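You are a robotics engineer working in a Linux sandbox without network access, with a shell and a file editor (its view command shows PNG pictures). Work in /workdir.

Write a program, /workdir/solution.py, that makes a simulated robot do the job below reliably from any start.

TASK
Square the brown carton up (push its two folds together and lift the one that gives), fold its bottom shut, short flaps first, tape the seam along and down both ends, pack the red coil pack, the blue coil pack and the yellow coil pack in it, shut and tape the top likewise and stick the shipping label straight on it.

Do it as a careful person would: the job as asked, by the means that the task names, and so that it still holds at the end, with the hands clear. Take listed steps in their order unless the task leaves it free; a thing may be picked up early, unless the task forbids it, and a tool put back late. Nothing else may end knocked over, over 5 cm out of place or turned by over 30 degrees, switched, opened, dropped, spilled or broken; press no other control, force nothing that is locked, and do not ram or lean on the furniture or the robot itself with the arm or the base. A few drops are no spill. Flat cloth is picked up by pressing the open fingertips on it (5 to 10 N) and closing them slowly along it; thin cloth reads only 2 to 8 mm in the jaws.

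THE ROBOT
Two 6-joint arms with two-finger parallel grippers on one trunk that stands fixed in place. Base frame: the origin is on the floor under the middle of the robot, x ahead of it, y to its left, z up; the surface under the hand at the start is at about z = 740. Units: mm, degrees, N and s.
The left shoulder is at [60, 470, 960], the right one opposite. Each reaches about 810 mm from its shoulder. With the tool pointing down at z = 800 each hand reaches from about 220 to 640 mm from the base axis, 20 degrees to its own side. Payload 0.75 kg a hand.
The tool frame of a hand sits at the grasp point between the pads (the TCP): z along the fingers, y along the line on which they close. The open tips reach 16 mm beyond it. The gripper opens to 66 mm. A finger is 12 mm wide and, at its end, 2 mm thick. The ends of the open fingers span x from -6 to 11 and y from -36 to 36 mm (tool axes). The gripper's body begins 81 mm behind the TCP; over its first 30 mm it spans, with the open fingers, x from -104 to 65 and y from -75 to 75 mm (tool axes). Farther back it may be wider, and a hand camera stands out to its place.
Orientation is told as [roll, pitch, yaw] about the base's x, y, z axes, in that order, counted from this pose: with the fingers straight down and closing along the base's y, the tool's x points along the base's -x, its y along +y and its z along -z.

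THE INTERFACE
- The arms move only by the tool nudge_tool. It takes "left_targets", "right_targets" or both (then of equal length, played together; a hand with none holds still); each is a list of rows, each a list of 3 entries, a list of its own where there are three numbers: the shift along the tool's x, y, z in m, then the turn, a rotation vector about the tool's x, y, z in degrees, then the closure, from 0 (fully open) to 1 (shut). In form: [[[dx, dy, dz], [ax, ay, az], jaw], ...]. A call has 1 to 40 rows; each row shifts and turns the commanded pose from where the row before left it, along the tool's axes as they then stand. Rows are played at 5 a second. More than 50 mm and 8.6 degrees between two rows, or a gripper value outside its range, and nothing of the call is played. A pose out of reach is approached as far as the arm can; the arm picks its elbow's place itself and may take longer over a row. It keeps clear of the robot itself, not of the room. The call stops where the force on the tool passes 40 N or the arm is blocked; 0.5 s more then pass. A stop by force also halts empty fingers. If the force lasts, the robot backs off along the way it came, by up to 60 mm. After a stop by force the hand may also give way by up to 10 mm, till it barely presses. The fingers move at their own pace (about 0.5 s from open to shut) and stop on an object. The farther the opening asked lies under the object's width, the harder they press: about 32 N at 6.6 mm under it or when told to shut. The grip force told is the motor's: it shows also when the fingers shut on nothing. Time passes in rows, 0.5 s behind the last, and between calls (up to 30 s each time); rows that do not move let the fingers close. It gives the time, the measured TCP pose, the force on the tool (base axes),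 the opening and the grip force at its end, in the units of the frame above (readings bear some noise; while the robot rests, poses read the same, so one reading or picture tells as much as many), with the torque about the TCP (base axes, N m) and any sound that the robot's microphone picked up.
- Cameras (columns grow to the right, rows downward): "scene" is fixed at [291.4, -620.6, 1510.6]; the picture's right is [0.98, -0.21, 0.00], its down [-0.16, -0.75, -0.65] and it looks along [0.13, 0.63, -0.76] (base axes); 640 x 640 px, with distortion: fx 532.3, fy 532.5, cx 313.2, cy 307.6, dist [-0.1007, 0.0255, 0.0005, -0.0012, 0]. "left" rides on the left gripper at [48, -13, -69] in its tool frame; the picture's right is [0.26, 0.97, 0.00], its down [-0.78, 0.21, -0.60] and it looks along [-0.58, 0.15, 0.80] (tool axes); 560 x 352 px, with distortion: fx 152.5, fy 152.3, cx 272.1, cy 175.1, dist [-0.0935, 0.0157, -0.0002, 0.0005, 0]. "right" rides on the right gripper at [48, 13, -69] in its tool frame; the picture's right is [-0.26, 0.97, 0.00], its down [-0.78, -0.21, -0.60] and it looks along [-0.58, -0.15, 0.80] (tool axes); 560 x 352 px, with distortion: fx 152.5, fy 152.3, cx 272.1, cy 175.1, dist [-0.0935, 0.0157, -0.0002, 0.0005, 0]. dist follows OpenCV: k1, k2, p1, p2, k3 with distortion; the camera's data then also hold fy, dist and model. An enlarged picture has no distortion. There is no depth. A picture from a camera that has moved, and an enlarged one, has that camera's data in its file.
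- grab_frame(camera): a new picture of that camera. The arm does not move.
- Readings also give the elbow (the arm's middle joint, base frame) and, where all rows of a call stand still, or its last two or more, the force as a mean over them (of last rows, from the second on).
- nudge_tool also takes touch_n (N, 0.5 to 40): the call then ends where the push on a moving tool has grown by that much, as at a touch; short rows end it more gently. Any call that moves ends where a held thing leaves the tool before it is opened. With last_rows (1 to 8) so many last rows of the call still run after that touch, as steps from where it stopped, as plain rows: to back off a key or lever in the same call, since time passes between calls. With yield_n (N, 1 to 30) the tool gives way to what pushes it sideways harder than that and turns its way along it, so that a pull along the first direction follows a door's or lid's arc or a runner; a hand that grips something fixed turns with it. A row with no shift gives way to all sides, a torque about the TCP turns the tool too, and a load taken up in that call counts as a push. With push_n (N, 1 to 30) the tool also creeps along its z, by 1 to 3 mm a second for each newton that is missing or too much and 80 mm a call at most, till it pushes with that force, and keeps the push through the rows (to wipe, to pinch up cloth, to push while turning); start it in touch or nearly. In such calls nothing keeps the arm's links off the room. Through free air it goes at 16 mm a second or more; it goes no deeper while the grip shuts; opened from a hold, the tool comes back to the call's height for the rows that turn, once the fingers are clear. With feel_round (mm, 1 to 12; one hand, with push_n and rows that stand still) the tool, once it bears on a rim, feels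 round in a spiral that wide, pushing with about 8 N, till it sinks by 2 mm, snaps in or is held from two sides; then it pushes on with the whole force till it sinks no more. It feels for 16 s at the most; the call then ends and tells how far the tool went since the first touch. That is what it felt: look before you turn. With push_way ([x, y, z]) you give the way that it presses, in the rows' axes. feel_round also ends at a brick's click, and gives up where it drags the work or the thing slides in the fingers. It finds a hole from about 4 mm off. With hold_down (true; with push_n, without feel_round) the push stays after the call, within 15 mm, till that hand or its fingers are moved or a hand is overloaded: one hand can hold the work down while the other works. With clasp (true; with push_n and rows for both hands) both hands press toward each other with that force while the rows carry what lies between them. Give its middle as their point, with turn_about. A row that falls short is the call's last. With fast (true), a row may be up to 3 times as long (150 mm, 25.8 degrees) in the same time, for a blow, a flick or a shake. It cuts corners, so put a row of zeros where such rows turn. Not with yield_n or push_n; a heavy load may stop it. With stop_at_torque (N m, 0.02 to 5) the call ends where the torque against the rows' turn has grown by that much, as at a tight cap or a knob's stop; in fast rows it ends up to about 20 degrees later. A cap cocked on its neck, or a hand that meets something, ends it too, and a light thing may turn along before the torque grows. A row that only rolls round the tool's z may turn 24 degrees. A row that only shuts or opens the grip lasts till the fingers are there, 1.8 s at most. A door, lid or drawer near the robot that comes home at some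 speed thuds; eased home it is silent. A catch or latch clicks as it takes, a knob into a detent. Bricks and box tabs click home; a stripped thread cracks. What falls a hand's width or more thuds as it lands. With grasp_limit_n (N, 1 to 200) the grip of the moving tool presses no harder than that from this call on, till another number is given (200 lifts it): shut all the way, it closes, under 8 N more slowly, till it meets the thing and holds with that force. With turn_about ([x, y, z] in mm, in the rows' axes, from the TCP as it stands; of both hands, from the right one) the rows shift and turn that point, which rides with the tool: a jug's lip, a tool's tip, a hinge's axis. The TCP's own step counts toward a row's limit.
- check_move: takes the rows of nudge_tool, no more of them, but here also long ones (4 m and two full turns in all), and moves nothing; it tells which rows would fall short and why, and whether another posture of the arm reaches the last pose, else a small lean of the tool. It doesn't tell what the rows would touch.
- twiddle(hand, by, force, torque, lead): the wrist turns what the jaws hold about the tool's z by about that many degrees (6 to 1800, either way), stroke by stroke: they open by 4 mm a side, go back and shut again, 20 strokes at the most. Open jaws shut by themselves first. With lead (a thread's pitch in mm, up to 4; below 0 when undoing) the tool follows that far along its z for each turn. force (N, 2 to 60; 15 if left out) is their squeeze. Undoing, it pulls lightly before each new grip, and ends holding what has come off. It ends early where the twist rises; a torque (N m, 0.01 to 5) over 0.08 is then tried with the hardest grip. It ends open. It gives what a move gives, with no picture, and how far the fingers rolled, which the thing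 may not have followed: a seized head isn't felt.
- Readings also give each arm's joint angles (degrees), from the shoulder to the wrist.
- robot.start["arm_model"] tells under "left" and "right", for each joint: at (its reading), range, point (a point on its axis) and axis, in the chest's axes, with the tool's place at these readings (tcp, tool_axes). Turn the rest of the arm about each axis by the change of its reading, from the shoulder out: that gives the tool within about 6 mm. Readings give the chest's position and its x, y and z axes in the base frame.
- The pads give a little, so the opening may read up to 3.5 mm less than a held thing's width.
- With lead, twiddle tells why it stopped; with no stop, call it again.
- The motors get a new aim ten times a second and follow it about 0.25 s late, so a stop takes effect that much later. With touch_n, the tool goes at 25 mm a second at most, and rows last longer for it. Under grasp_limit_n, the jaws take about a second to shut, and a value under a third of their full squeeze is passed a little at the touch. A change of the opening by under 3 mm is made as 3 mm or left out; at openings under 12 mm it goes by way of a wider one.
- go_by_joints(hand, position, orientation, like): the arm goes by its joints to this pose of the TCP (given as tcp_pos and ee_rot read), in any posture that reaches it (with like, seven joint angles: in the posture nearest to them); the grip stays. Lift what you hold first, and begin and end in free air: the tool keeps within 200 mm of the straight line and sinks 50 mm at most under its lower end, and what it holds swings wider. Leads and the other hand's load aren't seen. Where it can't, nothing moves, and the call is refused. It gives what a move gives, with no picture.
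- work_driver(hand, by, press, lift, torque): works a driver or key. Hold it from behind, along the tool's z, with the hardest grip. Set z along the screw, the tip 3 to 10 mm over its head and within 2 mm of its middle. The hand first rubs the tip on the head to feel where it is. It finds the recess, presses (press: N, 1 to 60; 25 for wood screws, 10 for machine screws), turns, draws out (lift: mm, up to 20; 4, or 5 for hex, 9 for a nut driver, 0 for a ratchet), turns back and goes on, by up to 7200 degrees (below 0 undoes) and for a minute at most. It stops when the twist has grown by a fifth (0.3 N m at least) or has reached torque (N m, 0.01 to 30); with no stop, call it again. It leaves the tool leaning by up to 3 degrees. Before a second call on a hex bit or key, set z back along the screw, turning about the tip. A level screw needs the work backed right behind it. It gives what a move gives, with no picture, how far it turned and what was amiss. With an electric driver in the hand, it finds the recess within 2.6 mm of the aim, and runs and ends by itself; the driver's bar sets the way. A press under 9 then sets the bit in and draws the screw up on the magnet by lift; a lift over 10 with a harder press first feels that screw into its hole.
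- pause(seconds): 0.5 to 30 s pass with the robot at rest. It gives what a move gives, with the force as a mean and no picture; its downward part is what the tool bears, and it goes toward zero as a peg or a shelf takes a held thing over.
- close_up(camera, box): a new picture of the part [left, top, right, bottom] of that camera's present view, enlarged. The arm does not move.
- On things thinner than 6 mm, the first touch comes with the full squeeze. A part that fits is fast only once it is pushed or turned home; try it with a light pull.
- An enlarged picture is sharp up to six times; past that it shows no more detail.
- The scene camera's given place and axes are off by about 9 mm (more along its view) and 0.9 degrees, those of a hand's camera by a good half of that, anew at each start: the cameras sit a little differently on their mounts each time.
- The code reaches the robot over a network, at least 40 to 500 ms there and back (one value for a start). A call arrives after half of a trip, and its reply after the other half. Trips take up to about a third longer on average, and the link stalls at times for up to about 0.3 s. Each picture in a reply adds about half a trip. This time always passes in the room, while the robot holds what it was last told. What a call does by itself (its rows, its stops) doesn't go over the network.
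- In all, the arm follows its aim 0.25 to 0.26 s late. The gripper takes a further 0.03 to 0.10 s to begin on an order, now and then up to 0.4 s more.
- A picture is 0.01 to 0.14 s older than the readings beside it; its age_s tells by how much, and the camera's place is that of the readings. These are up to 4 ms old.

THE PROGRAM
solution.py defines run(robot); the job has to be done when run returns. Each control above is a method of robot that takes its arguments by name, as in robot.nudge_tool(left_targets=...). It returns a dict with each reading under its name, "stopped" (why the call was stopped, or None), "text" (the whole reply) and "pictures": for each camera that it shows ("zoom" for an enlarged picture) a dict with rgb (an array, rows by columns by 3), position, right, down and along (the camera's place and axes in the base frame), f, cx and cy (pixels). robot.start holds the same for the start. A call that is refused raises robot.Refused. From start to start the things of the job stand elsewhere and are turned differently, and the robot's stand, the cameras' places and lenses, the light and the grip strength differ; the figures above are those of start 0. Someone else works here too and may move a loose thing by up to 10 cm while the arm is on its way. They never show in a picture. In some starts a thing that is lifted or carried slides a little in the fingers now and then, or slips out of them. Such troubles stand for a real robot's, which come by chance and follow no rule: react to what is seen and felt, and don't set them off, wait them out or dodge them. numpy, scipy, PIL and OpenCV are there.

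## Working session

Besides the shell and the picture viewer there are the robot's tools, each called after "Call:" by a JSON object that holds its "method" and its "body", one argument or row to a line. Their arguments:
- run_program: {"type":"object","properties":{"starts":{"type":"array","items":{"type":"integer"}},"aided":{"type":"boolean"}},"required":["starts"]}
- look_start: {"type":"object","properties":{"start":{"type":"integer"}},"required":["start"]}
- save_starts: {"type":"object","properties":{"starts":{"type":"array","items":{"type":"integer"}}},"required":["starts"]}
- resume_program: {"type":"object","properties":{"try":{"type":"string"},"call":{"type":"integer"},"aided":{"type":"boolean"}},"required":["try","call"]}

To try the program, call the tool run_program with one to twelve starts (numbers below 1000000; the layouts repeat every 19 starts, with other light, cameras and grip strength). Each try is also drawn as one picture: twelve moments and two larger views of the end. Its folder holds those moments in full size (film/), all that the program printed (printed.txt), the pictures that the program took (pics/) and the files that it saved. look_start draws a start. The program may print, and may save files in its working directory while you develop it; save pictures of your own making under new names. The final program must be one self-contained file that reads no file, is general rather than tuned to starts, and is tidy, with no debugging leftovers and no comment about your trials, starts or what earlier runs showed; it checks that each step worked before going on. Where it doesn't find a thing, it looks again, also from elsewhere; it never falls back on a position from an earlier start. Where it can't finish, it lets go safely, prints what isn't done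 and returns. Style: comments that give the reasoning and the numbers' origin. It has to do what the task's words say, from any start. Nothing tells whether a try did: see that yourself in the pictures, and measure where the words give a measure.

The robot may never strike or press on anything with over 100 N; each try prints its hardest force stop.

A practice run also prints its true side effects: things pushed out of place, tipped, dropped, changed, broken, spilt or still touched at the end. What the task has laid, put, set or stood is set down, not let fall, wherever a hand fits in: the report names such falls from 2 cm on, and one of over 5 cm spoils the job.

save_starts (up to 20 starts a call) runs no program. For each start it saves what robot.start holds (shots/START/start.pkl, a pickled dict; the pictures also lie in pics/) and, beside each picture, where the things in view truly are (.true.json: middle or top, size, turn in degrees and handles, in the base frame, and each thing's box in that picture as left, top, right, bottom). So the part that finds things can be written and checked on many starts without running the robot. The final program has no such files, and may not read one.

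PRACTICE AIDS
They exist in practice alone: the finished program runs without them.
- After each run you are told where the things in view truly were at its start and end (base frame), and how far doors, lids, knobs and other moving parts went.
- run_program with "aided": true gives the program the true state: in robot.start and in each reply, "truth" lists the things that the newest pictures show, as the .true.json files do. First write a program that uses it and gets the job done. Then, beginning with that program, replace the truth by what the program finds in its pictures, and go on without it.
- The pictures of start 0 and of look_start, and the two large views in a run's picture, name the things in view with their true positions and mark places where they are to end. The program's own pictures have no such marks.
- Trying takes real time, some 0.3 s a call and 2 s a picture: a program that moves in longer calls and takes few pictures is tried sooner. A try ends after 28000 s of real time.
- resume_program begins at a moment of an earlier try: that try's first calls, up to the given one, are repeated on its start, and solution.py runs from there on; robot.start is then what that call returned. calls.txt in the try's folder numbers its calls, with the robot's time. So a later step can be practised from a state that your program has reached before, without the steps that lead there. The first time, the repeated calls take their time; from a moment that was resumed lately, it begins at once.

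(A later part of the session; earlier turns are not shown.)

Call:
{"method": "run_program", "body": {
  "starts": [6005,6006,6011,6012,6013,6019,6022,6021,6016,6015,6008,6010],
  "aided": false
}}

```text
start 6005: the program ran to its end; ended at 1762 s after 824 calls; force stops 0; side effects: yellow coil pack was let fall 2 cm into its place; picture: runs/123_start6005/film.png
truly, at the start (base frame, mm): brown carton middle [397.0, -78.0, 742.0], turned -102.0 degrees; red coil pack middle [388.0, 315.0, 766.0], turned -95.0 degrees; brown carton inside top [354.0, -69.0, 818.0], turned -102.0 degrees; blue coil pack middle [378.0, 228.0, 766.0], turned -98.0 degrees; yellow coil pack middle [367.0, 141.0, 766.0], turned -95.0 degrees; shipping label middle [640.0, -225.0, 815.0], turned -85.0 degrees; grey pack tray middle [378.0, 228.0, 747.0], turned -97.0 degrees; brown carton left bottom flap middle [322.0, -26.0, 748.0], turned to 0.0 degrees (shut 90.0, open 0.0); brown carton front bottom flap middle [310.0, -60.0, 742.0], turned to 0.0 degrees (shut 90.0, open 0.0); brown carton left wall middle [405.0, -44.0, 748.0], turned to 2.0 degrees (shut 90.0, open 0.0); brown carton back bottom flap middle [279.0, -206.0, 751.0], turned to 0.0 degrees (shut 90.0, open 0.0); brown carton right bottom flap middle [275.0, -241.0, 744.0], turned to -0.0 degrees (shut 90.0, open 0.0); brown carton back wall middle [365.0, -225.0, 751.0], turned to 178.0 degrees (shut 90.0, open 0.0); brown carton left top flap middle [488.0, -62.0, 748.0], turned to 0.0 degrees (shut 90.0, open 0.0); blue work shirt middle [626.0, 338.0, 784.0], its own corners (two of the hem, then the upper outer ends) [[533.0, 330.0, 743.0], [636.0, 355.0, 742.0], [545.0, 214.0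, 752.0], [558.0, 397.0, 741.0]], the middle of its top edge [734.0, 306.0, 745.0], 12% lying open; brown carton right wall middle [358.0, -259.0, 744.0], turned to 2.0 degrees (shut 90.0, open 0.0)
truly, at the end (base frame, mm): brown carton middle [440.0, -74.0, 792.0], turned -88.0 degrees; shipping label middle [328.0, -78.0, 845.0], turned 2.0 degrees; brown carton right top flap middle [365.0, -151.0, 839.0], turned to 89.8 degrees (shut 90.0, open 0.0); brown carton right wall middle [367.0, -189.0, 792.0], turned to 89.6 degrees (shut 90.0, open 0.0); grey pack tray middle [378.0, 228.0, 747.0], turned -97.0 degrees; brown carton front top flap middle [402.0, -76.0, 843.0], turned to 90.1 degrees (shut 90.0, open 0.0); brown carton back top flap middle [324.0, -79.0, 843.0], turned to 90.0 degrees (shut 90.0, open 0.0); blue work shirt middle [626.0, 338.0, 784.0], its own corners (two of the hem, then the upper outer ends) [[533.0, 330.0, 743.0], [636.0, 355.0, 742.0], [545.0, 214.0, 752.0], [558.0, 397.0, 741.0]], the middle of its top edge [734.0, 306.0, 745.0], 12% lying open; red tape gun middle [389.0, -511.0, 769.0], turned -98.0 degrees; brown carton back wall middle [286.0, -81.0, 792.0], turned to 90.4 degrees (shut 90.0, open 0.0); brown carton left wall middle [359.0, 34.0, 792.0], turned to 89.6 degrees (shut 90.0, open 0.0); brown carton left top flap middle [360.0, -4.0, 839.0], turned to 89.8 degrees (shut 90.0, open 0.0); label feeder middle [666.0, -223.0, 777.0], turned -85.0 degrees; grey work shirt middle [638.0, -571.0, 786.0], its own corners (two of the hem, then the upper outer ends) [[733.0, -613.0, 742.0], [704.0, -595.0, 741.0], [735.0, -532.0, 770.0], [733.0, -544.0, 744.0]], the middle of its top edge [580.0, -549.0, 820.0], 12%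 lying open
truly, parts that move: brown carton left bottom flap turns from 90 (shut) to 0 (open) degrees: 0 at the start, 0 to 126.4 on the way, 89.7 at the end; brown carton front bottom flap turns from 90 (shut) to 0 (open) degrees: 0 at the start, -1.2 to 90.4 on the way, 90 at the end; brown carton left wall turns from 90 (shut) to 0 (open) degrees: 2 at the start, 2 to 135 on the way, 89.6 at the end; brown carton back bottom flap turns from 90 (shut) to 0 (open) degrees: 0 at the start, 0 to 90.3 on the way, 90 at the end; brown carton right bottom flap turns from 90 (shut) to 0 (open) degrees: -0 at the start, -0 to 126.1 on the way, 89.7 at the end; brown carton back wall turns from 90 (shut) to 0 (open) degrees: 178 at the start, 45 to 178 on the way, 90.4 at the end; brown carton left top flap turns from 90 (shut) to 0 (open) degrees: 0 at the start, 0 to 126.2 on the way, 89.8 at the end; brown carton right wall turns from 90 (shut) to 0 (open) degrees: 2 at the start, 2 to 135 on the way, 89.6 at the end
fold the top's short flaps: a short flap is not creased

start 6006: the program ran to its end; ended at 1932 s after 820 calls; force stops 0; side effects: none; picture: runs/123_start6006/film.png
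truly, at the start (base frame, mm): red coil pack middle [437.0, 259.0, 766.0], turned -105.0 degrees; brown carton inside top [373.0, -143.0, 818.0], turned -84.0 degrees; blue coil pack middle [412.0, 174.0, 766.0], turned -107.0 degrees; yellow coil pack middle [387.0, 90.0, 766.0], turned -104.0 degrees; shipping label middle [619.0, -282.0, 815.0], turned -62.0 degrees; grey pack tray middle [412.0, 174.0, 747.0], turned -106.0 degrees; brown carton left bottom flap middle [329.0, -112.0, 748.0], turned to 0.0 degrees (shut 90.0, open 0.0); brown carton front bottom flap middle [329.0, -147.0, 742.0], turned to 0.0 degrees (shut 90.0, open 0.0); brown carton left wall middle [414.0, -103.0, 748.0], turned to 2.0 degrees (shut 90.0, open 0.0); brown carton back bottom flap middle [344.0, -296.0, 751.0], turned to 0.0 degrees (shut 90.0, open 0.0); brown carton left top flap middle [498.0, -94.0, 748.0], turned to 0.0 degrees (shut 90.0, open 0.0); brown carton back wall middle [433.0, -287.0, 751.0], turned to 178.0 degrees (shut 90.0, open 0.0); brown carton right bottom flap middle [352.0, -331.0, 744.0], turned to -0.0 degrees (shut 90.0, open 0.0); brown carton front top flap middle [506.0, -129.0, 742.0], turned to 0.0 degrees (shut 90.0, open 0.0); brown carton right wall middle [436.0, -322.0, 744.0], turned to 2.0 degrees (shut 90.0, open 0.0); blue work shirt middle [626.0, 288.0, 784.0], its own corners (two of the hem, then the upper outer ends) [[533.0, 280.0, 743.0], [636.0, 305.0, 742.0], [545.0, 164.0, 752.0], [558.0, 347.0, 741.0]], the middle of its top edge [734.0, 256.0, 745.0], 12% lying open
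truly, at the end (base frame, mm): brown carton middle [436.0, -149.0, 792.0], turned -79.0 degrees; shipping label middle [325.0, -170.0, 845.0], turned 12.0 degrees; brown carton right top flap middle [375.0, -236.0, 839.0], turned to 89.8 degrees (shut 90.0, open 0.0); brown carton right wall middle [382.0, -274.0, 792.0], turned to 89.7 degrees (shut 90.0, open 0.0); brown carton front top flap middle [399.0, -156.0, 843.0], turned to 90.1 degrees (shut 90.0, open 0.0); brown carton back top flap middle [323.0, -172.0, 843.0], turned to 90.0 degrees (shut 90.0, open 0.0); brown carton back wall middle [286.0, -179.0, 792.0], turned to 90.3 degrees (shut 90.0, open 0.0); brown carton left top flap middle [347.0, -92.0, 839.0], turned to 89.8 degrees (shut 90.0, open 0.0); grey pack tray middle [412.0, 174.0, 747.0], turned -106.0 degrees; blue work shirt middle [626.0, 288.0, 784.0], its own corners (two of the hem, then the upper outer ends) [[533.0, 280.0, 743.0], [636.0, 305.0, 742.0], [545.0, 164.0, 752.0], [558.0, 347.0, 741.0]], the middle of its top edge [734.0, 256.0, 745.0], 12% lying open; label feeder middle [642.0, -270.0, 777.0], turned -62.0 degrees; brown carton left wall middle [340.0, -54.0, 792.0], turned to 89.7 degrees (shut 90.0, open 0.0); red tape gun middle [395.0, -579.0, 769.0], turned -96.0 degrees
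truly, parts that move: brown carton left bottom flap turns from 90 (shut) to 0 (open) degrees: 0 at the start, 0 to 126.5 on the way, 89.7 at the end; brown carton front bottom flap turns from 90 (shut) to 0 (open) degrees: 0 at the start, -1.2 to 90.3 on the way, 90 at the end; brown carton left wall turns from 90 (shut) to 0 (open) degrees: 2 at the start, 2 to 135 on the way, 89.7 at the end; brown carton back bottom flap turns from 90 (shut) to 0 (open) degrees: 0 at the start, -0.5 to 90.3 on the way, 89.9 at the end; brown carton left top flap turns from 90 (shut) to 0 (open) degrees: 0 at the start, 0 to 126.8 on the way, 89.8 at the end; brown carton back wall turns from 90 (shut) to 0 (open) degrees: 178 at the start, 45 to 178 on the way, 90.3 at the end; brown carton right bottom flap turns from 90 (shut) to 0 (open) degrees: -0 at the start, -0 to 126.1 on the way, 89.7 at the end; brown carton front top flap turns from 90 (shut) to 0 (open) degrees: 0 at the start, -0.6 to 90.3 on the way, 90.1 at the end

start 6011: the program ran to its end; ended at 1806 s after 831 calls; force stops 0; side effects: none; picture: runs/123_start6011/film.png
truly, at the start (base frame, mm): red coil pack middle [399.0, 278.0, 766.0], turned -88.0 degrees; brown carton inside top [374.0, -125.0, 818.0], turned -90.0 degrees; blue coil pack middle [399.0, 190.0, 766.0], turned -91.0 degrees; yellow coil pack middle [399.0, 102.0, 766.0], turned -88.0 degrees; shipping label middle [633.0, -335.0, 815.0], turned -90.0 degrees; brown carton back bottom flap middle [330.0, -275.0, 751.0], turned to 0.0 degrees (shut 90.0, open 0.0); brown carton front bottom flap middle [330.0, -125.0, 742.0], turned to 0.0 degrees (shut 90.0, open 0.0); brown carton back wall middle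 [419.0, -275.0, 751.0], turned to 178.0 degrees (shut 90.0, open 0.0); brown carton left bottom flap middle [334.0, -90.0, 748.0], turned to 0.0 degrees (shut 90.0, open 0.0); brown carton left wall middle [419.0, -90.0, 748.0], turned to 2.0 degrees (shut 90.0, open 0.0); brown carton right bottom flap middle [334.0, -310.0, 744.0], turned to -0.0 degrees (shut 90.0, open 0.0); brown carton right wall middle [419.0, -310.0, 744.0], turned to 2.0 degrees (shut 90.0, open 0.0); brown carton back top flap middle [508.0, -275.0, 751.0], turned to 0.0 degrees (shut 90.0, open 0.0); brown carton front top flap middle [508.0, -125.0, 742.0], turned to 0.0 degrees (shut 90.0, open 0.0); brown carton left top flap middle [504.0, -90.0, 748.0], turned to 0.0 degrees (shut 90.0, open 0.0); brown carton right top flap middle [504.0, -310.0, 744.0], turned to -0.0 degrees (shut 90.0, open 0.0)
truly, at the end (base frame, mm): brown carton middle [483.0, -127.0, 792.0], turned -80.0 degrees; shipping label middle [372.0, -149.0, 845.0], turned 10.0 degrees; brown carton right top flap middle [421.0, -214.0, 839.0], turned to 89.8 degrees (shut 90.0, open 0.0); brown carton right wall middle [428.0, -251.0, 792.0], turned to 89.7 degrees (shut 90.0, open 0.0); brown carton back top flap middle [370.0, -148.0, 843.0], turned to 90.1 degrees (shut 90.0, open 0.0); brown carton front top flap middle [446.0, -134.0, 843.0], turned to 90.2 degrees (shut 90.0, open 0.0); brown carton back wall middle [332.0, -155.0, 792.0], turned to 90.3 degrees (shut 90.0, open 0.0); brown carton left top flap middle [394.0, -69.0, 839.0], turned to 89.8 degrees (shut 90.0, open 0.0); grey pack tray middle [399.0, 190.0, 747.0], turned -90.0 degrees; blue work shirt middle [625.0, 288.0, 784.0], its own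 corners (two of the hem, then the upper outer ends) [[533.0, 280.0, 743.0], [636.0, 306.0, 742.0], [545.0, 164.0, 752.0], [558.0, 347.0, 741.0]], the middle of its top edge [734.0, 257.0, 745.0], 12% lying open; red tape gun middle [398.0, -554.0, 769.0], turned -90.0 degrees; label feeder middle [659.0, -335.0, 777.0], turned -90.0 degrees; brown carton left wall middle [387.0, -31.0, 792.0], turned to 89.7 degrees (shut 90.0, open 0.0)
truly, parts that move: brown carton back bottom flap turns from 90 (shut) to 0 (open) degrees: 0 at the start, -0.5 to 90.3 on the way, 90 at the end; brown carton front bottom flap turns from 90 (shut) to 0 (open) degrees: 0 at the start, -1.1 to 90.3 on the way, 90 at the end; brown carton back wall turns from 90 (shut) to 0 (open) degrees: 178 at the start, 45 to 178 on the way, 90.3 at the end; brown carton left bottom flap turns from 90 (shut) to 0 (open) degrees: 0 at the start, 0 to 126.5 on the way, 89.7 at the end; brown carton left wall turns from 90 (shut) to 0 (open) degrees: 2 at the start, 2 to 135 on the way, 89.7 at the end; brown carton right bottom flap turns from 90 (shut) to 0 (open) degrees: -0 at the start, -0 to 125.8 on the way, 89.7 at the end; brown carton right wall turns from 90 (shut) to 0 (open) degrees: 2 at the start, 2 to 135 on the way, 89.7 at the end; brown carton back top flap turns from 90 (shut) to 0 (open) degrees: 0 at the start, -1.5 to 90.3 on the way, 90.1 at the end
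pack the red pack: stopped in row 5 (right hand): the held thing left the tool; the commanded pose is now the measured one

start 6012: the program ran to its end; ended at 1752 s after 818 calls; force stops 0; side effects: blue coil pack was let fall 2 cm into its place; yellow coil pack was let fall 2 cm into its place; picture: runs/123_start6012/film.png
truly, at the start (base frame, mm): brown carton middle [436.0, -61.0, 742.0], turned -108.0 degrees; red coil pack middle [438.0, 366.0, 766.0], turned -88.0 degrees; brown carton inside top [393.0, -47.0, 819.0], turned -108.0 degrees; blue coil pack middle [438.0, 278.0, 766.0], turned -90.0 degrees; yellow coil pack middle [439.0, 190.0, 766.0], turned -87.0 degrees; shipping label middle [621.0, -232.0, 815.0], turned -60.0 degrees; brown carton back bottom flap middle [305.0, -176.0, 751.0], turned to 0.0 degrees (shut 90.0, open 0.0); grey pack tray middle [438.0, 278.0, 747.0], turned -89.0 degrees; brown carton front bottom flap middle [351.0, -33.0, 742.0], turned to 0.0 degrees (shut 90.0, open 0.0); brown carton left bottom flap middle [366.0, -1.0, 749.0], turned to 0.0 degrees (shut 90.0, open 0.0); brown carton back wall middle [390.0, -203.0, 751.0], turned to 178.0 degrees (shut 90.0, open 0.0); brown carton left wall middle [446.0, -27.0, 749.0], turned to 2.0 degrees (shut 90.0, open 0.0); brown carton back top flap middle [474.0, -230.0, 751.0], turned to 0.0 degrees (shut 90.0, open 0.0); brown carton front top flap middle [520.0, -88.0, 742.0], turned to 0.0 degrees (shut 90.0, open 0.0); brown carton left top flap middle [527.0, -53.0, 749.0], turned to 0.0 degrees (shut 90.0, open 0.0); blue work shirt middle [625.0, 388.0, 784.0], its own corners (two of the hem, then the upper outer ends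) [[533.0, 380.0, 743.0], [636.0, 406.0, 742.0], [545.0, 264.0, 752.0], [558.0, 447.0, 741.0]], the middle of its top edge [734.0, 357.0, 745.0], 12% lying open
truly, at the end (base frame, mm): shipping label middle [358.0, -123.0, 845.0], turned 10.0 degrees; brown carton right top flap middle [406.0, -187.0, 839.0], turned to 89.8 degrees (shut 90.0, open 0.0); brown carton right wall middle [413.0, -225.0, 792.0], turned to 89.7 degrees (shut 90.0, open 0.0); brown carton back top flap middle [354.0, -123.0, 843.0], turned to 90.1 degrees (shut 90.0, open 0.0); brown carton front top flap middle [430.0, -107.0, 843.0], turned to 90.1 degrees (shut 90.0, open 0.0); grey pack tray middle [438.0, 278.0, 747.0], turned -89.0 degrees; red tape gun middle [383.0, -453.0, 769.0], turned -102.0 degrees; brown carton back wall middle [316.0, -130.0, 792.0], turned to 90.3 degrees (shut 90.0, open 0.0); brown carton left top flap middle [378.0, -43.0, 839.0], turned to 89.8 degrees (shut 90.0, open 0.0); blue work shirt middle [625.0, 388.0, 784.0], its own corners (two of the hem, then the upper outer ends) [[533.0, 380.0, 743.0], [636.0, 406.0, 742.0], [545.0, 264.0, 752.0], [558.0, 447.0, 741.0]], the middle of its top edge [734.0, 357.0, 745.0], 12% lying open; label feeder middle [643.0, -219.0, 777.0], turned -60.0 degrees; grey work shirt middle [638.0, -521.0, 786.0], its own corners (two of the hem, then the upper outer ends) [[733.0, -562.0, 742.0], [704.0, -545.0, 741.0], [735.0, -481.0, 770.0], [733.0, -494.0, 744.0]], the middle of its top edge [580.0, -499.0, 820.0], 12% lying open; brown carton left wall middle [370.0, -5.0, 792.0], turned to 89.7 degrees (shut 90.0, open 0.0)
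truly, parts that move: brown carton back bottom flap turns from 90 (shut) to 0 (open) degrees: 0 at the start, 0 to 90.3 on the way, 90 at the end; brown carton front bottom flap turns from 90 (shut) to 0 (open) degrees: 0 at the start, -1.1 to 90.4 on the way, 90 at the end; brown carton left bottom flap turns from 90 (shut) to 0 (open) degrees: 0 at the start, 0 to 126.8 on the way, 89.7 at the end; brown carton back wall turns from 90 (shut) to 0 (open) degrees: 178 at the start, 45 to 178 on the way, 90.3 at the end; brown carton left wall turns from 90 (shut) to 0 (open) degrees: 2 at the start, 2 to 135 on the way, 89.7 at the end; brown carton back top flap turns from 90 (shut) to 0 (open) degrees: 0 at the start, -1.4 to 90.4 on the way, 90.1 at the end; brown carton front top flap turns from 90 (shut) to 0 (open) degrees: 0 at the start, -0.7 to 90.3 on the way, 90.1 at the end; brown carton left top flap turns from 90 (shut) to 0 (open) degrees: 0 at the start, 0 to 126.5 on the way, 89.8 at the end

start 6013: the program ran to its end; ended at 2306 s after 973 calls; force stops 0; side effects: none; picture: runs/123_start6013/film.png
truly, at the start (base frame, mm): brown carton middle [396.0, -91.0, 742.0], turned -106.0 degrees; red coil pack middle [341.0, 333.0, 766.0], turned -84.0 degrees; brown carton inside top [353.0, -79.0, 818.0], turned -106.0 degrees; blue coil pack middle [347.0, 245.0, 766.0], turned -87.0 degrees; yellow coil pack middle [354.0, 157.0, 766.0], turned -84.0 degrees; shipping label middle [561.0, -331.0, 815.0], turned -116.0 degrees; brown carton front bottom flap middle [311.0, -67.0, 742.0], turned to 0.0 degrees (shut 90.0, open 0.0); brown carton left bottom flap middle [324.0, -35.0, 748.0], turned to 0.0 degrees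 (shut 90.0, open 0.0); brown carton left wall middle [406.0, -57.0, 748.0], turned to 2.0 degrees (shut 90.0, open 0.0); brown carton back bottom flap middle [270.0, -212.0, 751.0], turned to 0.0 degrees (shut 90.0, open 0.0); brown carton back wall middle [356.0, -236.0, 751.0], turned to 178.0 degrees (shut 90.0, open 0.0); brown carton left top flap middle [488.0, -80.0, 748.0], turned to 0.0 degrees (shut 90.0, open 0.0); brown carton front top flap middle [482.0, -115.0, 742.0], turned to 0.0 degrees (shut 90.0, open 0.0); grey pack tray middle [347.0, 245.0, 747.0], turned -86.0 degrees; brown carton back top flap middle [442.0, -259.0, 751.0], turned to 0.0 degrees (shut 90.0, open 0.0); blue work shirt middle [576.0, 338.0, 784.0], its own corners (two of the hem, then the upper outer ends) [[483.0, 330.0, 743.0], [586.0, 355.0, 742.0], [495.0, 214.0, 752.0], [508.0, 397.0, 741.0]], the middle of its top edge [684.0, 306.0, 745.0], 12% lying open
truly, at the end (base frame, mm): brown carton middle [460.0, -66.0, 792.0], turned -86.0 degrees; shipping label middle [346.0, -72.0, 845.0], turned 4.0 degrees; brown carton right top flap middle [389.0, -145.0, 839.0], turned to 89.8 degrees (shut 90.0, open 0.0); brown carton right wall middle [391.0, -183.0, 792.0], turned to 89.7 degrees (shut 90.0, open 0.0); blue work shirt middle [576.0, 338.0, 784.0], its own corners (two of the hem, then the upper outer ends) [[483.0, 330.0, 743.0], [586.0, 355.0, 742.0], [495.0, 214.0, 752.0], [508.0, 397.0, 741.0]], the middle of its top edge [684.0, 306.0, 745.0], 12% lying open; grey pack tray middle [349.0, 255.0, 747.0], turned -85.0 degrees; brown carton front top flap middle [422.0, -68.0, 843.0], turned to 90.1 degrees (shut 90.0, open 0.0); label feeder middle [587.0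, -342.0, 777.0], turned -119.0 degrees; brown carton back top flap middle [345.0, -74.0, 843.0], turned to 90.1 degrees (shut 90.0, open 0.0); brown carton back wall middle [307.0, -77.0, 792.0], turned to 90.3 degrees (shut 90.0, open 0.0); red tape gun middle [359.0, -542.0, 769.0], turned -97.0 degrees; brown carton left top flap middle [378.0, 2.0, 839.0], turned to 89.8 degrees (shut 90.0, open 0.0); brown carton left wall middle [375.0, 40.0, 792.0], turned to 89.7 degrees (shut 90.0, open 0.0); grey work shirt middle [588.0, -571.0, 786.0], its own corners (two of the hem, then the upper outer ends) [[683.0, -613.0, 742.0], [654.0, -595.0, 741.0], [685.0, -532.0, 770.0], [683.0, -544.0, 744.0]], the middle of its top edge [530.0, -549.0, 820.0], 12% lying open
truly, parts that move: brown carton front bottom flap turns from 90 (shut) to 0 (open) degrees: 0 at the start, -1.3 to 90.4 on the way, 90 at the end; brown carton left bottom flap turns from 90 (shut) to 0 (open) degrees: 0 at the start, 0 to 126.4 on the way, 89.7 at the end; brown carton left wall turns from 90 (shut) to 0 (open) degrees: 2 at the start, 2 to 135 on the way, 89.7 at the end; brown carton back bottom flap turns from 90 (shut) to 0 (open) degrees: 0 at the start, 0 to 90.3 on the way, 90 at the end; brown carton back wall turns from 90 (shut) to 0 (open) degrees: 178 at the start, 45 to 178 on the way, 90.3 at the end; brown carton left top flap turns from 90 (shut) to 0 (open) degrees: 0 at the start, 0 to 126.6 on the way, 89.8 at the end; brown carton front top flap turns from 90 (shut) to 0 (open) degrees: 0 at the start, -0.5 to 90.3 on the way, 90.1 at the end; brown carton back top flap turns from 90 (shut) to 0 (open) degrees: 0 at the start, -1.3 to 90.4 on the way, 90.1 at the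 end
pack the red pack: stopped in row 6 (right hand): the held thing left the tool; the commanded pose is now the measured one
pack the blue pack: stopped in row 7 (right hand): the held thing left the tool; the commanded pose is now the measured one

start 6019: the program ran to its end; ended at 1773 s after 818 calls; force stops 0; side effects: none; picture: runs/123_start6019/film.png
truly, at the start (base frame, mm): brown carton middle [369.0, -75.0, 742.0], turned -90.0 degrees; red coil pack middle [349.0, 328.0, 766.0], turned -89.0 degrees; brown carton inside top [324.0, -75.0, 818.0], turned -90.0 degrees; blue coil pack middle [349.0, 240.0, 766.0], turned -91.0 degrees; yellow coil pack middle [349.0, 152.0, 766.0], turned -88.0 degrees; shipping label middle [583.0, -285.0, 815.0], turned -90.0 degrees; brown carton left wall middle [369.0, -40.0, 748.0], turned to 2.0 degrees (shut 90.0, open 0.0); brown carton left bottom flap middle [284.0, -40.0, 748.0], turned to 0.0 degrees (shut 90.0, open 0.0); brown carton front bottom flap middle [280.0, -75.0, 742.0], turned to 0.0 degrees (shut 90.0, open 0.0); brown carton left top flap middle [454.0, -40.0, 748.0], turned to 0.0 degrees (shut 90.0, open 0.0); brown carton front top flap middle [458.0, -75.0, 742.0], turned to 0.0 degrees (shut 90.0, open 0.0); brown carton back wall middle [369.0, -225.0, 751.0], turned to 178.0 degrees (shut 90.0, open 0.0); brown carton back bottom flap middle [280.0, -225.0, 751.0], turned to 0.0 degrees (shut 90.0, open 0.0); grey pack tray middle [349.0, 240.0, 747.0], turned -90.0 degrees; brown carton back top flap middle [458.0, -225.0, 751.0], turned to 0.0 degrees (shut 90.0, open 0.0); blue work shirt middle [576.0, 338.0, 784.0], its own corners (two of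 the hem, then the upper outer ends) [[483.0, 330.0, 743.0], [586.0, 355.0, 742.0], [495.0, 214.0, 752.0], [508.0, 397.0, 741.0]], the middle of its top edge [684.0, 306.0, 745.0], 12% lying open
truly, at the end (base frame, mm): brown carton middle [428.0, -76.0, 792.0], turned -80.0 degrees; shipping label middle [318.0, -98.0, 845.0], turned 11.0 degrees; brown carton right top flap middle [366.0, -163.0, 839.0], turned to 89.8 degrees (shut 90.0, open 0.0); brown carton right wall middle [373.0, -200.0, 792.0], turned to 89.7 degrees (shut 90.0, open 0.0); brown carton front top flap middle [391.0, -83.0, 843.0], turned to 90.2 degrees (shut 90.0, open 0.0); brown carton back top flap middle [315.0, -98.0, 843.0], turned to 90.1 degrees (shut 90.0, open 0.0); blue work shirt middle [576.0, 338.0, 784.0], its own corners (two of the hem, then the upper outer ends) [[483.0, 330.0, 743.0], [586.0, 355.0, 742.0], [495.0, 214.0, 752.0], [508.0, 397.0, 741.0]], the middle of its top edge [684.0, 306.0, 745.0], 12% lying open; grey pack tray middle [349.0, 240.0, 747.0], turned -90.0 degrees; label feeder middle [609.0, -285.0, 777.0], turned -90.0 degrees; red tape gun middle [350.0, -504.0, 769.0], turned -90.0 degrees; brown carton back wall middle [277.0, -105.0, 792.0], turned to 90.3 degrees (shut 90.0, open 0.0); brown carton left top flap middle [340.0, -18.0, 839.0], turned to 89.8 degrees (shut 90.0, open 0.0); grey work shirt middle [588.0, -571.0, 786.0], its own corners (two of the hem, then the upper outer ends) [[683.0, -613.0, 742.0], [654.0, -595.0, 741.0], [685.0, -532.0, 770.0], [683.0, -544.0, 744.0]], the middle of its top edge [530.0, -549.0, 820.0], 12% lying open; brown carton left wall middle [333.0, 20.0, 792.0], turned to 89.7 degrees (shut 90.0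, open 0.0)
truly, parts that move: brown carton left wall turns from 90 (shut) to 0 (open) degrees: 2 at the start, 2 to 135 on the way, 89.7 at the end; brown carton left bottom flap turns from 90 (shut) to 0 (open) degrees: 0 at the start, 0 to 126.8 on the way, 89.7 at the end; brown carton front bottom flap turns from 90 (shut) to 0 (open) degrees: 0 at the start, -1.3 to 90.3 on the way, 90 at the end; brown carton left top flap turns from 90 (shut) to 0 (open) degrees: 0 at the start, 0 to 126.6 on the way, 89.8 at the end; brown carton front top flap turns from 90 (shut) to 0 (open) degrees: 0 at the start, -1.5 to 90.3 on the way, 90.2 at the end; brown carton back wall turns from 90 (shut) to 0 (open) degrees: 178 at the start, 45 to 178 on the way, 90.3 at the end; brown carton back bottom flap turns from 90 (shut) to 0 (open) degrees: 0 at the start, 0 to 90.3 on the way, 90 at the end; brown carton back top flap turns from 90 (shut) to 0 (open) degrees: 0 at the start, -1.4 to 90.3 on the way, 90.1 at the end

start 6022: the program ran to its end; ended at 1674 s after 771 calls; force stops 0; side effects: none; picture: runs/123_start6022/film.png
truly, at the start (base frame, mm): brown carton middle [369.0, -25.0, 742.0], turned -90.0 degrees; red coil pack middle [349.0, 378.0, 766.0], turned -89.0 degrees; brown carton inside top [324.0, -25.0, 818.0], turned -90.0 degrees; blue coil pack middle [349.0, 290.0, 766.0], turned -91.0 degrees; yellow coil pack middle [349.0, 202.0, 766.0], turned -88.0 degrees; shipping label middle [583.0, -235.0, 815.0], turned -90.0 degrees; brown carton left bottom flap middle [284.0, 10.0, 748.0], turned to 0.0 degrees (shut 90.0, open 0.0); brown carton front bottom flap middle [280.0, -25.0, 742.0], turned to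 0.0 degrees (shut 90.0, open 0.0); brown carton left wall middle [369.0, 10.0, 748.0], turned to 2.0 degrees (shut 90.0, open 0.0); grey pack tray middle [349.0, 290.0, 747.0], turned -90.0 degrees; brown carton back bottom flap middle [280.0, -175.0, 751.0], turned to 0.0 degrees (shut 90.0, open 0.0); brown carton back wall middle [369.0, -175.0, 751.0], turned to 178.0 degrees (shut 90.0, open 0.0); brown carton left top flap middle [454.0, 10.0, 748.0], turned to 0.0 degrees (shut 90.0, open 0.0); brown carton right bottom flap middle [284.0, -210.0, 744.0], turned to -0.0 degrees (shut 90.0, open 0.0); brown carton front top flap middle [458.0, -25.0, 742.0], turned to 0.0 degrees (shut 90.0, open 0.0); brown carton right wall middle [369.0, -210.0, 744.0], turned to 2.0 degrees (shut 90.0, open 0.0)
truly, at the end (base frame, mm): brown carton middle [439.0, -35.0, 792.0], turned -79.0 degrees; shipping label middle [328.0, -57.0, 845.0], turned 11.0 degrees; brown carton right top flap middle [377.0, -122.0, 839.0], turned to 89.8 degrees (shut 90.0, open 0.0); brown carton right wall middle [384.0, -160.0, 792.0], turned to 89.6 degrees (shut 90.0, open 0.0); grey pack tray middle [349.0, 290.0, 747.0], turned -90.0 degrees; red tape gun middle [355.0, -448.0, 769.0], turned -89.0 degrees; blue work shirt middle [576.0, 388.0, 784.0], its own corners (two of the hem, then the upper outer ends) [[483.0, 380.0, 743.0], [586.0, 405.0, 742.0], [495.0, 264.0, 752.0], [508.0, 447.0, 741.0]], the middle of its top edge [684.0, 356.0, 745.0], 12% lying open; brown carton back top flap middle [325.0, -57.0, 843.0], turned to 90.1 degrees (shut 90.0, open 0.0); brown carton front top flap middle [401.0, -42.0, 843.0], turned to 90.1 degrees (shut 90.0, open 0.0); label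 feeder middle [609.0, -235.0, 777.0], turned -90.0 degrees; brown carton left top flap middle [350.0, 23.0, 839.0], turned to 89.8 degrees (shut 90.0, open 0.0); grey work shirt middle [588.0, -521.0, 786.0], its own corners (two of the hem, then the upper outer ends) [[683.0, -563.0, 742.0], [654.0, -545.0, 741.0], [685.0, -482.0, 770.0], [683.0, -494.0, 744.0]], the middle of its top edge [530.0, -499.0, 820.0], 12% lying open; brown carton left wall middle [342.0, 60.0, 792.0], turned to 89.6 degrees (shut 90.0, open 0.0); brown carton back wall middle [288.0, -65.0, 792.0], turned to 90.4 degrees (shut 90.0, open 0.0)
truly, parts that move: brown carton left bottom flap turns from 90 (shut) to 0 (open) degrees: 0 at the start, 0 to 126.7 on the way, 89.7 at the end; brown carton front bottom flap turns from 90 (shut) to 0 (open) degrees: 0 at the start, -1.3 to 90.3 on the way, 90 at the end; brown carton left wall turns from 90 (shut) to 0 (open) degrees: 2 at the start, 2 to 135 on the way, 89.6 at the end; brown carton back bottom flap turns from 90 (shut) to 0 (open) degrees: 0 at the start, 0 to 90.3 on the way, 90 at the end; brown carton back wall turns from 90 (shut) to 0 (open) degrees: 178 at the start, 45 to 178 on the way, 90.4 at the end; brown carton left top flap turns from 90 (shut) to 0 (open) degrees: 0 at the start, 0 to 126.5 on the way, 89.8 at the end; brown carton right bottom flap turns from 90 (shut) to 0 (open) degrees: -0 at the start, -0 to 126.4 on the way, 89.7 at the end; brown carton front top flap turns from 90 (shut) to 0 (open) degrees: 0 at the start, -1.6 to 90.3 on the way, 90.1 at the end

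start 6021: the program ran to its end; ended at 1917 s after 859 calls; force stops 0; side effects: yellow coil pack was let fall 2 cm into its place; picture: runs/123_start6021/film.png
truly, at the start (base frame, mm): brown carton middle [369.0, -75.0, 742.0], turned -90.0 degrees; red coil pack middle [349.0, 328.0, 766.0], turned -89.0 degrees; brown carton inside top [324.0, -75.0, 818.0], turned -90.0 degrees; blue coil pack middle [349.0, 240.0, 766.0], turned -91.0 degrees; yellow coil pack middle [349.0, 152.0, 766.0], turned -88.0 degrees; shipping label middle [583.0, -285.0, 815.0], turned -90.0 degrees; grey pack tray middle [349.0, 240.0, 747.0], turned -90.0 degrees; brown carton left wall middle [369.0, -40.0, 748.0], turned to 2.0 degrees (shut 90.0, open 0.0); brown carton front bottom flap middle [280.0, -75.0, 742.0], turned to 0.0 degrees (shut 90.0, open 0.0); brown carton left bottom flap middle [284.0, -40.0, 748.0], turned to 0.0 degrees (shut 90.0, open 0.0); brown carton back wall middle [369.0, -225.0, 751.0], turned to 178.0 degrees (shut 90.0, open 0.0); brown carton back bottom flap middle [280.0, -225.0, 751.0], turned to 0.0 degrees (shut 90.0, open 0.0); brown carton front top flap middle [458.0, -75.0, 742.0], turned to 0.0 degrees (shut 90.0, open 0.0); brown carton left top flap middle [454.0, -40.0, 748.0], turned to 0.0 degrees (shut 90.0, open 0.0); brown carton right wall middle [369.0, -260.0, 744.0], turned to 2.0 degrees (shut 90.0, open 0.0); brown carton right bottom flap middle [284.0, -260.0, 744.0], turned to -0.0 degrees (shut 90.0, open 0.0)
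truly, at the end (base frame, mm): brown carton middle [390.0, -108.0, 792.0], turned -89.0 degrees; shipping label middle [583.0, -285.0, 815.0], turned -90.0 degrees; brown carton right top flap middle [314.0, -183.0, 839.0], turned to 90.0 degrees (shut 90.0, open 0.0); brown carton right wall middle [314.0, -221.0, 792.0], turned to 89.7 degrees (shut 90.0, open 0.0); brown carton front top flap middle [352.0, -109.0, 843.0], turned to 90.3 degrees (shut 90.0, open 0.0); red tape gun middle [484.0, -480.0, 802.0], turned -117.0 degrees; brown carton back top flap middle [275.0, -110.0, 843.0], turned to 90.0 degrees (shut 90.0, open 0.0); blue work shirt middle [576.0, 338.0, 784.0], its own corners (two of the hem, then the upper outer ends) [[483.0, 330.0, 743.0], [586.0, 355.0, 742.0], [495.0, 214.0, 752.0], [508.0, 397.0, 741.0]], the middle of its top edge [684.0, 306.0, 745.0], 12% lying open; grey pack tray middle [349.0, 240.0, 747.0], turned -90.0 degrees; label feeder middle [609.0, -285.0, 777.0], turned -90.0 degrees; brown carton left top flap middle [312.0, -36.0, 839.0], turned to 90.0 degrees (shut 90.0, open 0.0); brown carton back wall middle [236.0, -111.0, 792.0], turned to 90.3 degrees (shut 90.0, open 0.0); grey work shirt middle [588.0, -571.0, 786.0], its own corners (two of the hem, then the upper outer ends) [[683.0, -613.0, 742.0], [654.0, -595.0, 741.0], [685.0, -532.0, 770.0], [683.0, -545.0, 744.0]], the middle of its top edge [530.0, -549.0, 819.0], 12% lying open; brown carton left wall middle [312.0, 2.0, 792.0], turned to 89.7 degrees (shut 90.0, open 0.0)
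truly, parts that move: brown carton left wall turns from 90 (shut) to 0 (open) degrees: 2 at the start, 2 to 135 on the way, 89.7 at the end; brown carton front bottom flap turns from 90 (shut) to 0 (open) degrees: 0 at the start, -1.2 to 90.3 on the way, 90 at the end; brown carton left bottom flap turns from 90 (shut) to 0 (open) degrees: 0 at the start, 0 to 126.5 on the way, 89.7 at the end; brown carton back wall turns from 90 (shut) to 0 (open) degrees: 178 at the start, 45 to 178 on the way, 90.3 at the end; brown carton back bottom flap turns from 90 (shut) to 0 (open) degrees: 0 at the start, 0 to 90.3 on the way, 90 at the end; brown carton front top flap turns from 90 (shut) to 0 (open) degrees: 0 at the start, -1.4 to 90.3 on the way, 90.3 at the end; brown carton left top flap turns from 90 (shut) to 0 (open) degrees: 0 at the start, 0 to 126.3 on the way, 90 at the end; brown carton right wall turns from 90 (shut) to 0 (open) degrees: 2 at the start, 2 to 135 on the way, 89.7 at the end
tape the top: stopped in row 21 (right hand): the held thing left the tool; the commanded pose is now the measured one
put the gun back: the gun is not to be seen
put the gun back: the gun is not to be seen
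put the gun back: the gun is not to be seen
put the gun back: the gun is not to be seen
put the gun back: the gun is not to be seen

start 6016: the program ran to its end; ended at 1675 s after 786 calls; force stops 0; side effects: none; picture: runs/123_start6016/film.png
truly, at the start (base frame, mm): red coil pack middle [411.0, 126.0, 766.0], turned 87.0 degrees; brown carton inside top [344.0, -122.0, 818.0], turned -100.0 degrees; blue coil pack middle [418.0, 214.0, 766.0], turned 85.0 degrees; yellow coil pack middle [425.0, 302.0, 766.0], turned 88.0 degrees; shipping label middle [605.0, -367.0, 815.0], turned -87.0 degrees; brown carton left bottom flap middle [310.0, -81.0, 748.0], turned to 0.0 degrees (shut 90.0, open 0.0); brown carton front bottom flap middle [301.0, -115.0, 742.0], turned to 0.0 degrees (shut 90.0, open 0.0); brown carton back bottom flap middle [276.0, -263.0, 751.0], turned to 0.0 degrees (shut 90.0, open 0.0); brown carton left wall middle [394.0, -95.0, 748.0], turned to 2.0 degrees (shut 90.0, open 0.0); brown carton back wall middle [363.0, -278.0, 751.0], turned to 178.0 degrees (shut 90.0, open 0.0); brown carton right bottom flap middle [274.0, -298.0, 744.0], turned to -0.0 degrees (shut 90.0, open 0.0); brown carton right wall middle [357.0, -313.0, 744.0], turned to 2.0 degrees (shut 90.0, open 0.0); brown carton left top flap middle [478.0, -109.0, 748.0], turned to 0.0 degrees (shut 90.0, open 0.0); brown carton front top flap middle [476.0, -145.0, 742.0], turned to 0.0 degrees (shut 90.0, open 0.0); brown carton back top flap middle [451.0, -292.0, 751.0], turned to 0.0 degrees (shut 90.0, open 0.0); grey pack tray middle [418.0, 214.0, 747.0], turned 86.0 degrees
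truly, at the end (base frame, mm): brown carton middle [461.0, -163.0, 792.0], turned -79.0 degrees; shipping label middle [351.0, -184.0, 845.0], turned 11.0 degrees; brown carton right top flap middle [399.0, -250.0, 839.0], turned to 89.9 degrees (shut 90.0, open 0.0); brown carton back top flap middle [347.0, -185.0, 843.0], turned to 90.1 degrees (shut 90.0, open 0.0); brown carton right wall middle [407.0, -287.0, 792.0], turned to 89.7 degrees (shut 90.0, open 0.0); brown carton front top flap middle [423.0, -170.0, 843.0], turned to 90.2 degrees (shut 90.0, open 0.0); brown carton back wall middle [310.0, -193.0, 792.0], turned to 90.3 degrees (shut 90.0, open 0.0); brown carton left top flap middle [371.0, -105.0, 839.0], turned to 89.9 degrees (shut 90.0, open 0.0); grey pack tray middle [418.0, 214.0, 747.0], turned 86.0 degrees; blue work shirt middle [626.0, 288.0, 784.0], its own corners (two of the hem, then the upper outer ends) [[533.0, 280.0, 743.0], [636.0, 305.0, 742.0], [545.0, 164.0, 752.0], [558.0, 347.0, 741.0]], the middle of its top edge [734.0, 256.0, 745.0], 12% lying open; label feeder middle [631.0, -366.0, 777.0], turned -87.0 degrees; brown carton left wall middle [364.0, -68.0, 792.0], turned to 89.7 degrees (shut 90.0, open 0.0); red tape gun middle [353.0, -552.0, 769.0], turned -90.0 degrees
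truly, parts that move: brown carton left bottom flap turns from 90 (shut) to 0 (open) degrees: 0 at the start, 0 to 126.3 on the way, 89.7 at the end; brown carton front bottom flap turns from 90 (shut) to 0 (open) degrees: 0 at the start, -1.2 to 90.4 on the way, 90 at the end; brown carton back bottom flap turns from 90 (shut) to 0 (open) degrees: 0 at the start, -0.9 to 90.3 on the way, 90 at the end; brown carton left wall turns from 90 (shut) to 0 (open) degrees: 2 at the start, 2 to 135 on the way, 89.7 at the end; brown carton back wall turns from 90 (shut) to 0 (open) degrees: 178 at the start, 45 to 178 on the way, 90.3 at the end; brown carton right bottom flap turns from 90 (shut) to 0 (open) degrees: -0 at the start, -0 to 126.3 on the way, 89.7 at the end; brown carton right wall turns from 90 (shut) to 0 (open) degrees: 2 at the start, 2 to 135 on the way, 89.7 at the end; brown carton left top flap turns from 90 (shut) to 0 (open) degrees: 0 at the start, 0 to 126.4 on the way, 89.9 at the end

start 6015: the program ran to its end; ended at 1674 s after 768 calls; force stops 0; side effects: none; picture: runs/123_start6015/film.png
truly, at the start (base frame, mm): brown carton middle [376.0, -105.0, 742.0], turned -84.0 degrees; red coil pack middle [312.0, 331.0, 766.0], turned -74.0 degrees; brown carton inside top [331.0, -110.0, 818.0], turned -84.0 degrees; blue coil pack middle [334.0, 246.0, 766.0], turned -76.0 degrees; yellow coil pack middle [356.0, 161.0, 766.0], turned -73.0 degrees; shipping label middle [560.0, -290.0, 815.0], turned -83.0 degrees; brown carton back wall middle [393.0, -254.0, 751.0], turned to 178.0 degrees (shut 90.0, open 0.0); grey pack tray middle [334.0, 246.0, 747.0], turned -75.0 degrees; brown carton back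 bottom flap middle [304.0, -264.0, 751.0], turned to 0.0 degrees (shut 90.0, open 0.0); brown carton left wall middle [372.0, -70.0, 748.0], turned to 2.0 degrees (shut 90.0, open 0.0); brown carton back top flap middle [481.0, -244.0, 751.0], turned to 0.0 degrees (shut 90.0, open 0.0); brown carton front bottom flap middle [287.0, -115.0, 742.0], turned to 0.0 degrees (shut 90.0, open 0.0); brown carton front top flap middle [464.0, -95.0, 742.0], turned to 0.0 degrees (shut 90.0, open 0.0); brown carton left bottom flap middle [287.0, -79.0, 748.0], turned to 0.0 degrees (shut 90.0, open 0.0); brown carton right bottom flap middle [312.0, -298.0, 744.0], turned to -0.0 degrees (shut 90.0, open 0.0); brown carton left top flap middle [456.0, -60.0, 748.0], turned to 0.0 degrees (shut 90.0, open 0.0)
truly, at the end (base frame, mm): brown carton middle [405.0, -107.0, 792.0], turned -88.0 degrees; shipping label middle [293.0, -112.0, 845.0], turned 2.0 degrees; brown carton right top flap middle [331.0, -184.0, 839.0], turned to 89.8 degrees (shut 90.0, open 0.0); brown carton right wall middle [333.0, -222.0, 792.0], turned to 89.7 degrees (shut 90.0, open 0.0); brown carton front top flap middle [367.0, -109.0, 843.0], turned to 90.1 degrees (shut 90.0, open 0.0); brown carton back top flap middle [290.0, -112.0, 843.0], turned to 90.1 degrees (shut 90.0, open 0.0); blue work shirt middle [576.0, 338.0, 784.0], its own corners (two of the hem, then the upper outer ends) [[483.0, 330.0, 743.0], [586.0, 355.0, 742.0], [495.0, 214.0, 752.0], [508.0, 397.0, 741.0]], the middle of its top edge [684.0, 306.0, 745.0], 12% lying open; grey pack tray middle [334.0, 246.0, 747.0], turned -75.0 degrees; label feeder middle [585.0, -287.0, 777.0], turned -83.0 degrees; red tape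 gun middle [395.0, -530.0, 769.0], turned -90.0 degrees; brown carton back wall middle [252.0, -114.0, 792.0], turned to 90.3 degrees (shut 90.0, open 0.0); brown carton left top flap middle [326.0, -37.0, 839.0], turned to 89.8 degrees (shut 90.0, open 0.0); grey work shirt middle [588.0, -571.0, 786.0], its own corners (two of the hem, then the upper outer ends) [[683.0, -613.0, 742.0], [654.0, -595.0, 741.0], [685.0, -532.0, 770.0], [683.0, -544.0, 744.0]], the middle of its top edge [530.0, -549.0, 820.0], 12% lying open; brown carton left wall middle [324.0, 1.0, 792.0], turned to 89.7 degrees (shut 90.0, open 0.0)
truly, parts that move: brown carton back wall turns from 90 (shut) to 0 (open) degrees: 178 at the start, 45 to 178 on the way, 90.3 at the end; brown carton back bottom flap turns from 90 (shut) to 0 (open) degrees: 0 at the start, 0 to 90.3 on the way, 90 at the end; brown carton left wall turns from 90 (shut) to 0 (open) degrees: 2 at the start, 2 to 135 on the way, 89.7 at the end; brown carton back top flap turns from 90 (shut) to 0 (open) degrees: 0 at the start, -1.4 to 90.3 on the way, 90.1 at the end; brown carton front bottom flap turns from 90 (shut) to 0 (open) degrees: 0 at the start, -0.4 to 90.3 on the way, 90 at the end; brown carton front top flap turns from 90 (shut) to 0 (open) degrees: 0 at the start, -0.9 to 90.3 on the way, 90.1 at the end; brown carton left bottom flap turns from 90 (shut) to 0 (open) degrees: 0 at the start, 0 to 126.6 on the way, 89.7 at the end; brown carton right bottom flap turns from 90 (shut) to 0 (open) degrees: -0 at the start, -0 to 126.4 on the way, 89.7 at the end

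start 6008: the program ran to its end; ended at 1423 s after 541 calls; force stops 0; side effects: order pack blue is still touched; picture: runs/123_start6008/film.png
truly, at the start (base frame, mm): brown carton middle [319.0, -75.0, 742.0], turned -90.0 degrees; red coil pack middle [311.0, 320.0, 766.0], turned -86.0 degrees; brown carton inside top [274.0, -75.0, 818.0], turned -90.0 degrees; blue coil pack middle [314.0, 232.0, 766.0], turned -89.0 degrees; yellow coil pack middle [317.0, 144.0, 766.0], turned -86.0 degrees; shipping label middle [533.0, -285.0, 815.0], turned -90.0 degrees; grey pack tray middle [314.0, 232.0, 747.0], turned -88.0 degrees; brown carton left wall middle [319.0, -40.0, 748.0], turned to 2.0 degrees (shut 90.0, open 0.0); brown carton left top flap middle [404.0, -40.0, 748.0], turned to 0.0 degrees (shut 90.0, open 0.0); brown carton front top flap middle [408.0, -75.0, 742.0], turned to 0.0 degrees (shut 90.0, open 0.0); blue work shirt middle [525.0, 338.0, 784.0], its own corners (two of the hem, then the upper outer ends) [[433.0, 330.0, 743.0], [536.0, 356.0, 742.0], [445.0, 214.0, 752.0], [458.0, 397.0, 741.0]], the middle of its top edge [634.0, 307.0, 745.0], 12% lying open; brown carton left bottom flap middle [234.0, -40.0, 748.0], turned to 0.0 degrees (shut 90.0, open 0.0); brown carton back wall middle [319.0, -225.0, 751.0], turned to 178.0 degrees (shut 90.0, open 0.0); brown carton front bottom flap middle [230.0, -75.0, 742.0], turned to 0.0 degrees (shut 90.0, open 0.0); brown carton back top flap middle [408.0, -225.0, 751.0], turned to 0.0 degrees (shut 90.0, open 0.0); brown carton back bottom flap middle [230.0, -225.0, 751.0], turned to 0.0 degrees (shut 90.0, open 0.0)
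truly, at the end (base frame, mm): brown carton middle [472.0, -134.0, 792.0], turned -91.0 degrees; red coil pack middle [402.0, -132.0, 766.0], turned -90.0 degrees; brown carton inside top [395.0, -133.0, 748.0], turned -91.0 degrees; blue coil pack middle [357.0, 326.0, 1049.0], turned -1.0 degrees; yellow coil pack middle [318.0, 150.0, 766.0], turned -89.0 degrees; shipping label middle [533.0, -285.0, 815.0], turned -90.0 degrees; brown carton right top flap middle [394.0, -245.0, 877.0], turned to -0.0 degrees (shut 90.0, open 0.0); brown carton front top flap middle [472.0, -134.0, 881.0], turned to 0.4 degrees (shut 90.0, open 0.0); brown carton back top flap middle [319.0, -132.0, 881.0], turned to 1.3 degrees (shut 90.0, open 0.0); brown carton right wall middle [394.0, -245.0, 792.0], turned to 89.9 degrees (shut 90.0, open 0.0); blue work shirt middle [525.0, 338.0, 784.0], its own corners (two of the hem, then the upper outer ends) [[433.0, 330.0, 743.0], [536.0, 356.0, 742.0], [445.0, 214.0, 752.0], [458.0, 397.0, 741.0]], the middle of its top edge [634.0, 307.0, 745.0], 12% lying open; label feeder middle [559.0, -285.0, 777.0], turned -90.0 degrees; brown carton right bottom flap middle [394.0, -207.0, 745.0], turned to 89.8 degrees (shut 90.0, open 0.0); brown carton back wall middle [318.0, -132.0, 792.0], turned to 90.1 degrees (shut 90.0, open 0.0); grey pack tray middle [314.0, 232.0, 747.0], turned -88.0 degrees; brown carton left top flap middle [396.0, -21.0, 877.0], turned to -0.0 degrees (shut 90.0, open 0.0)
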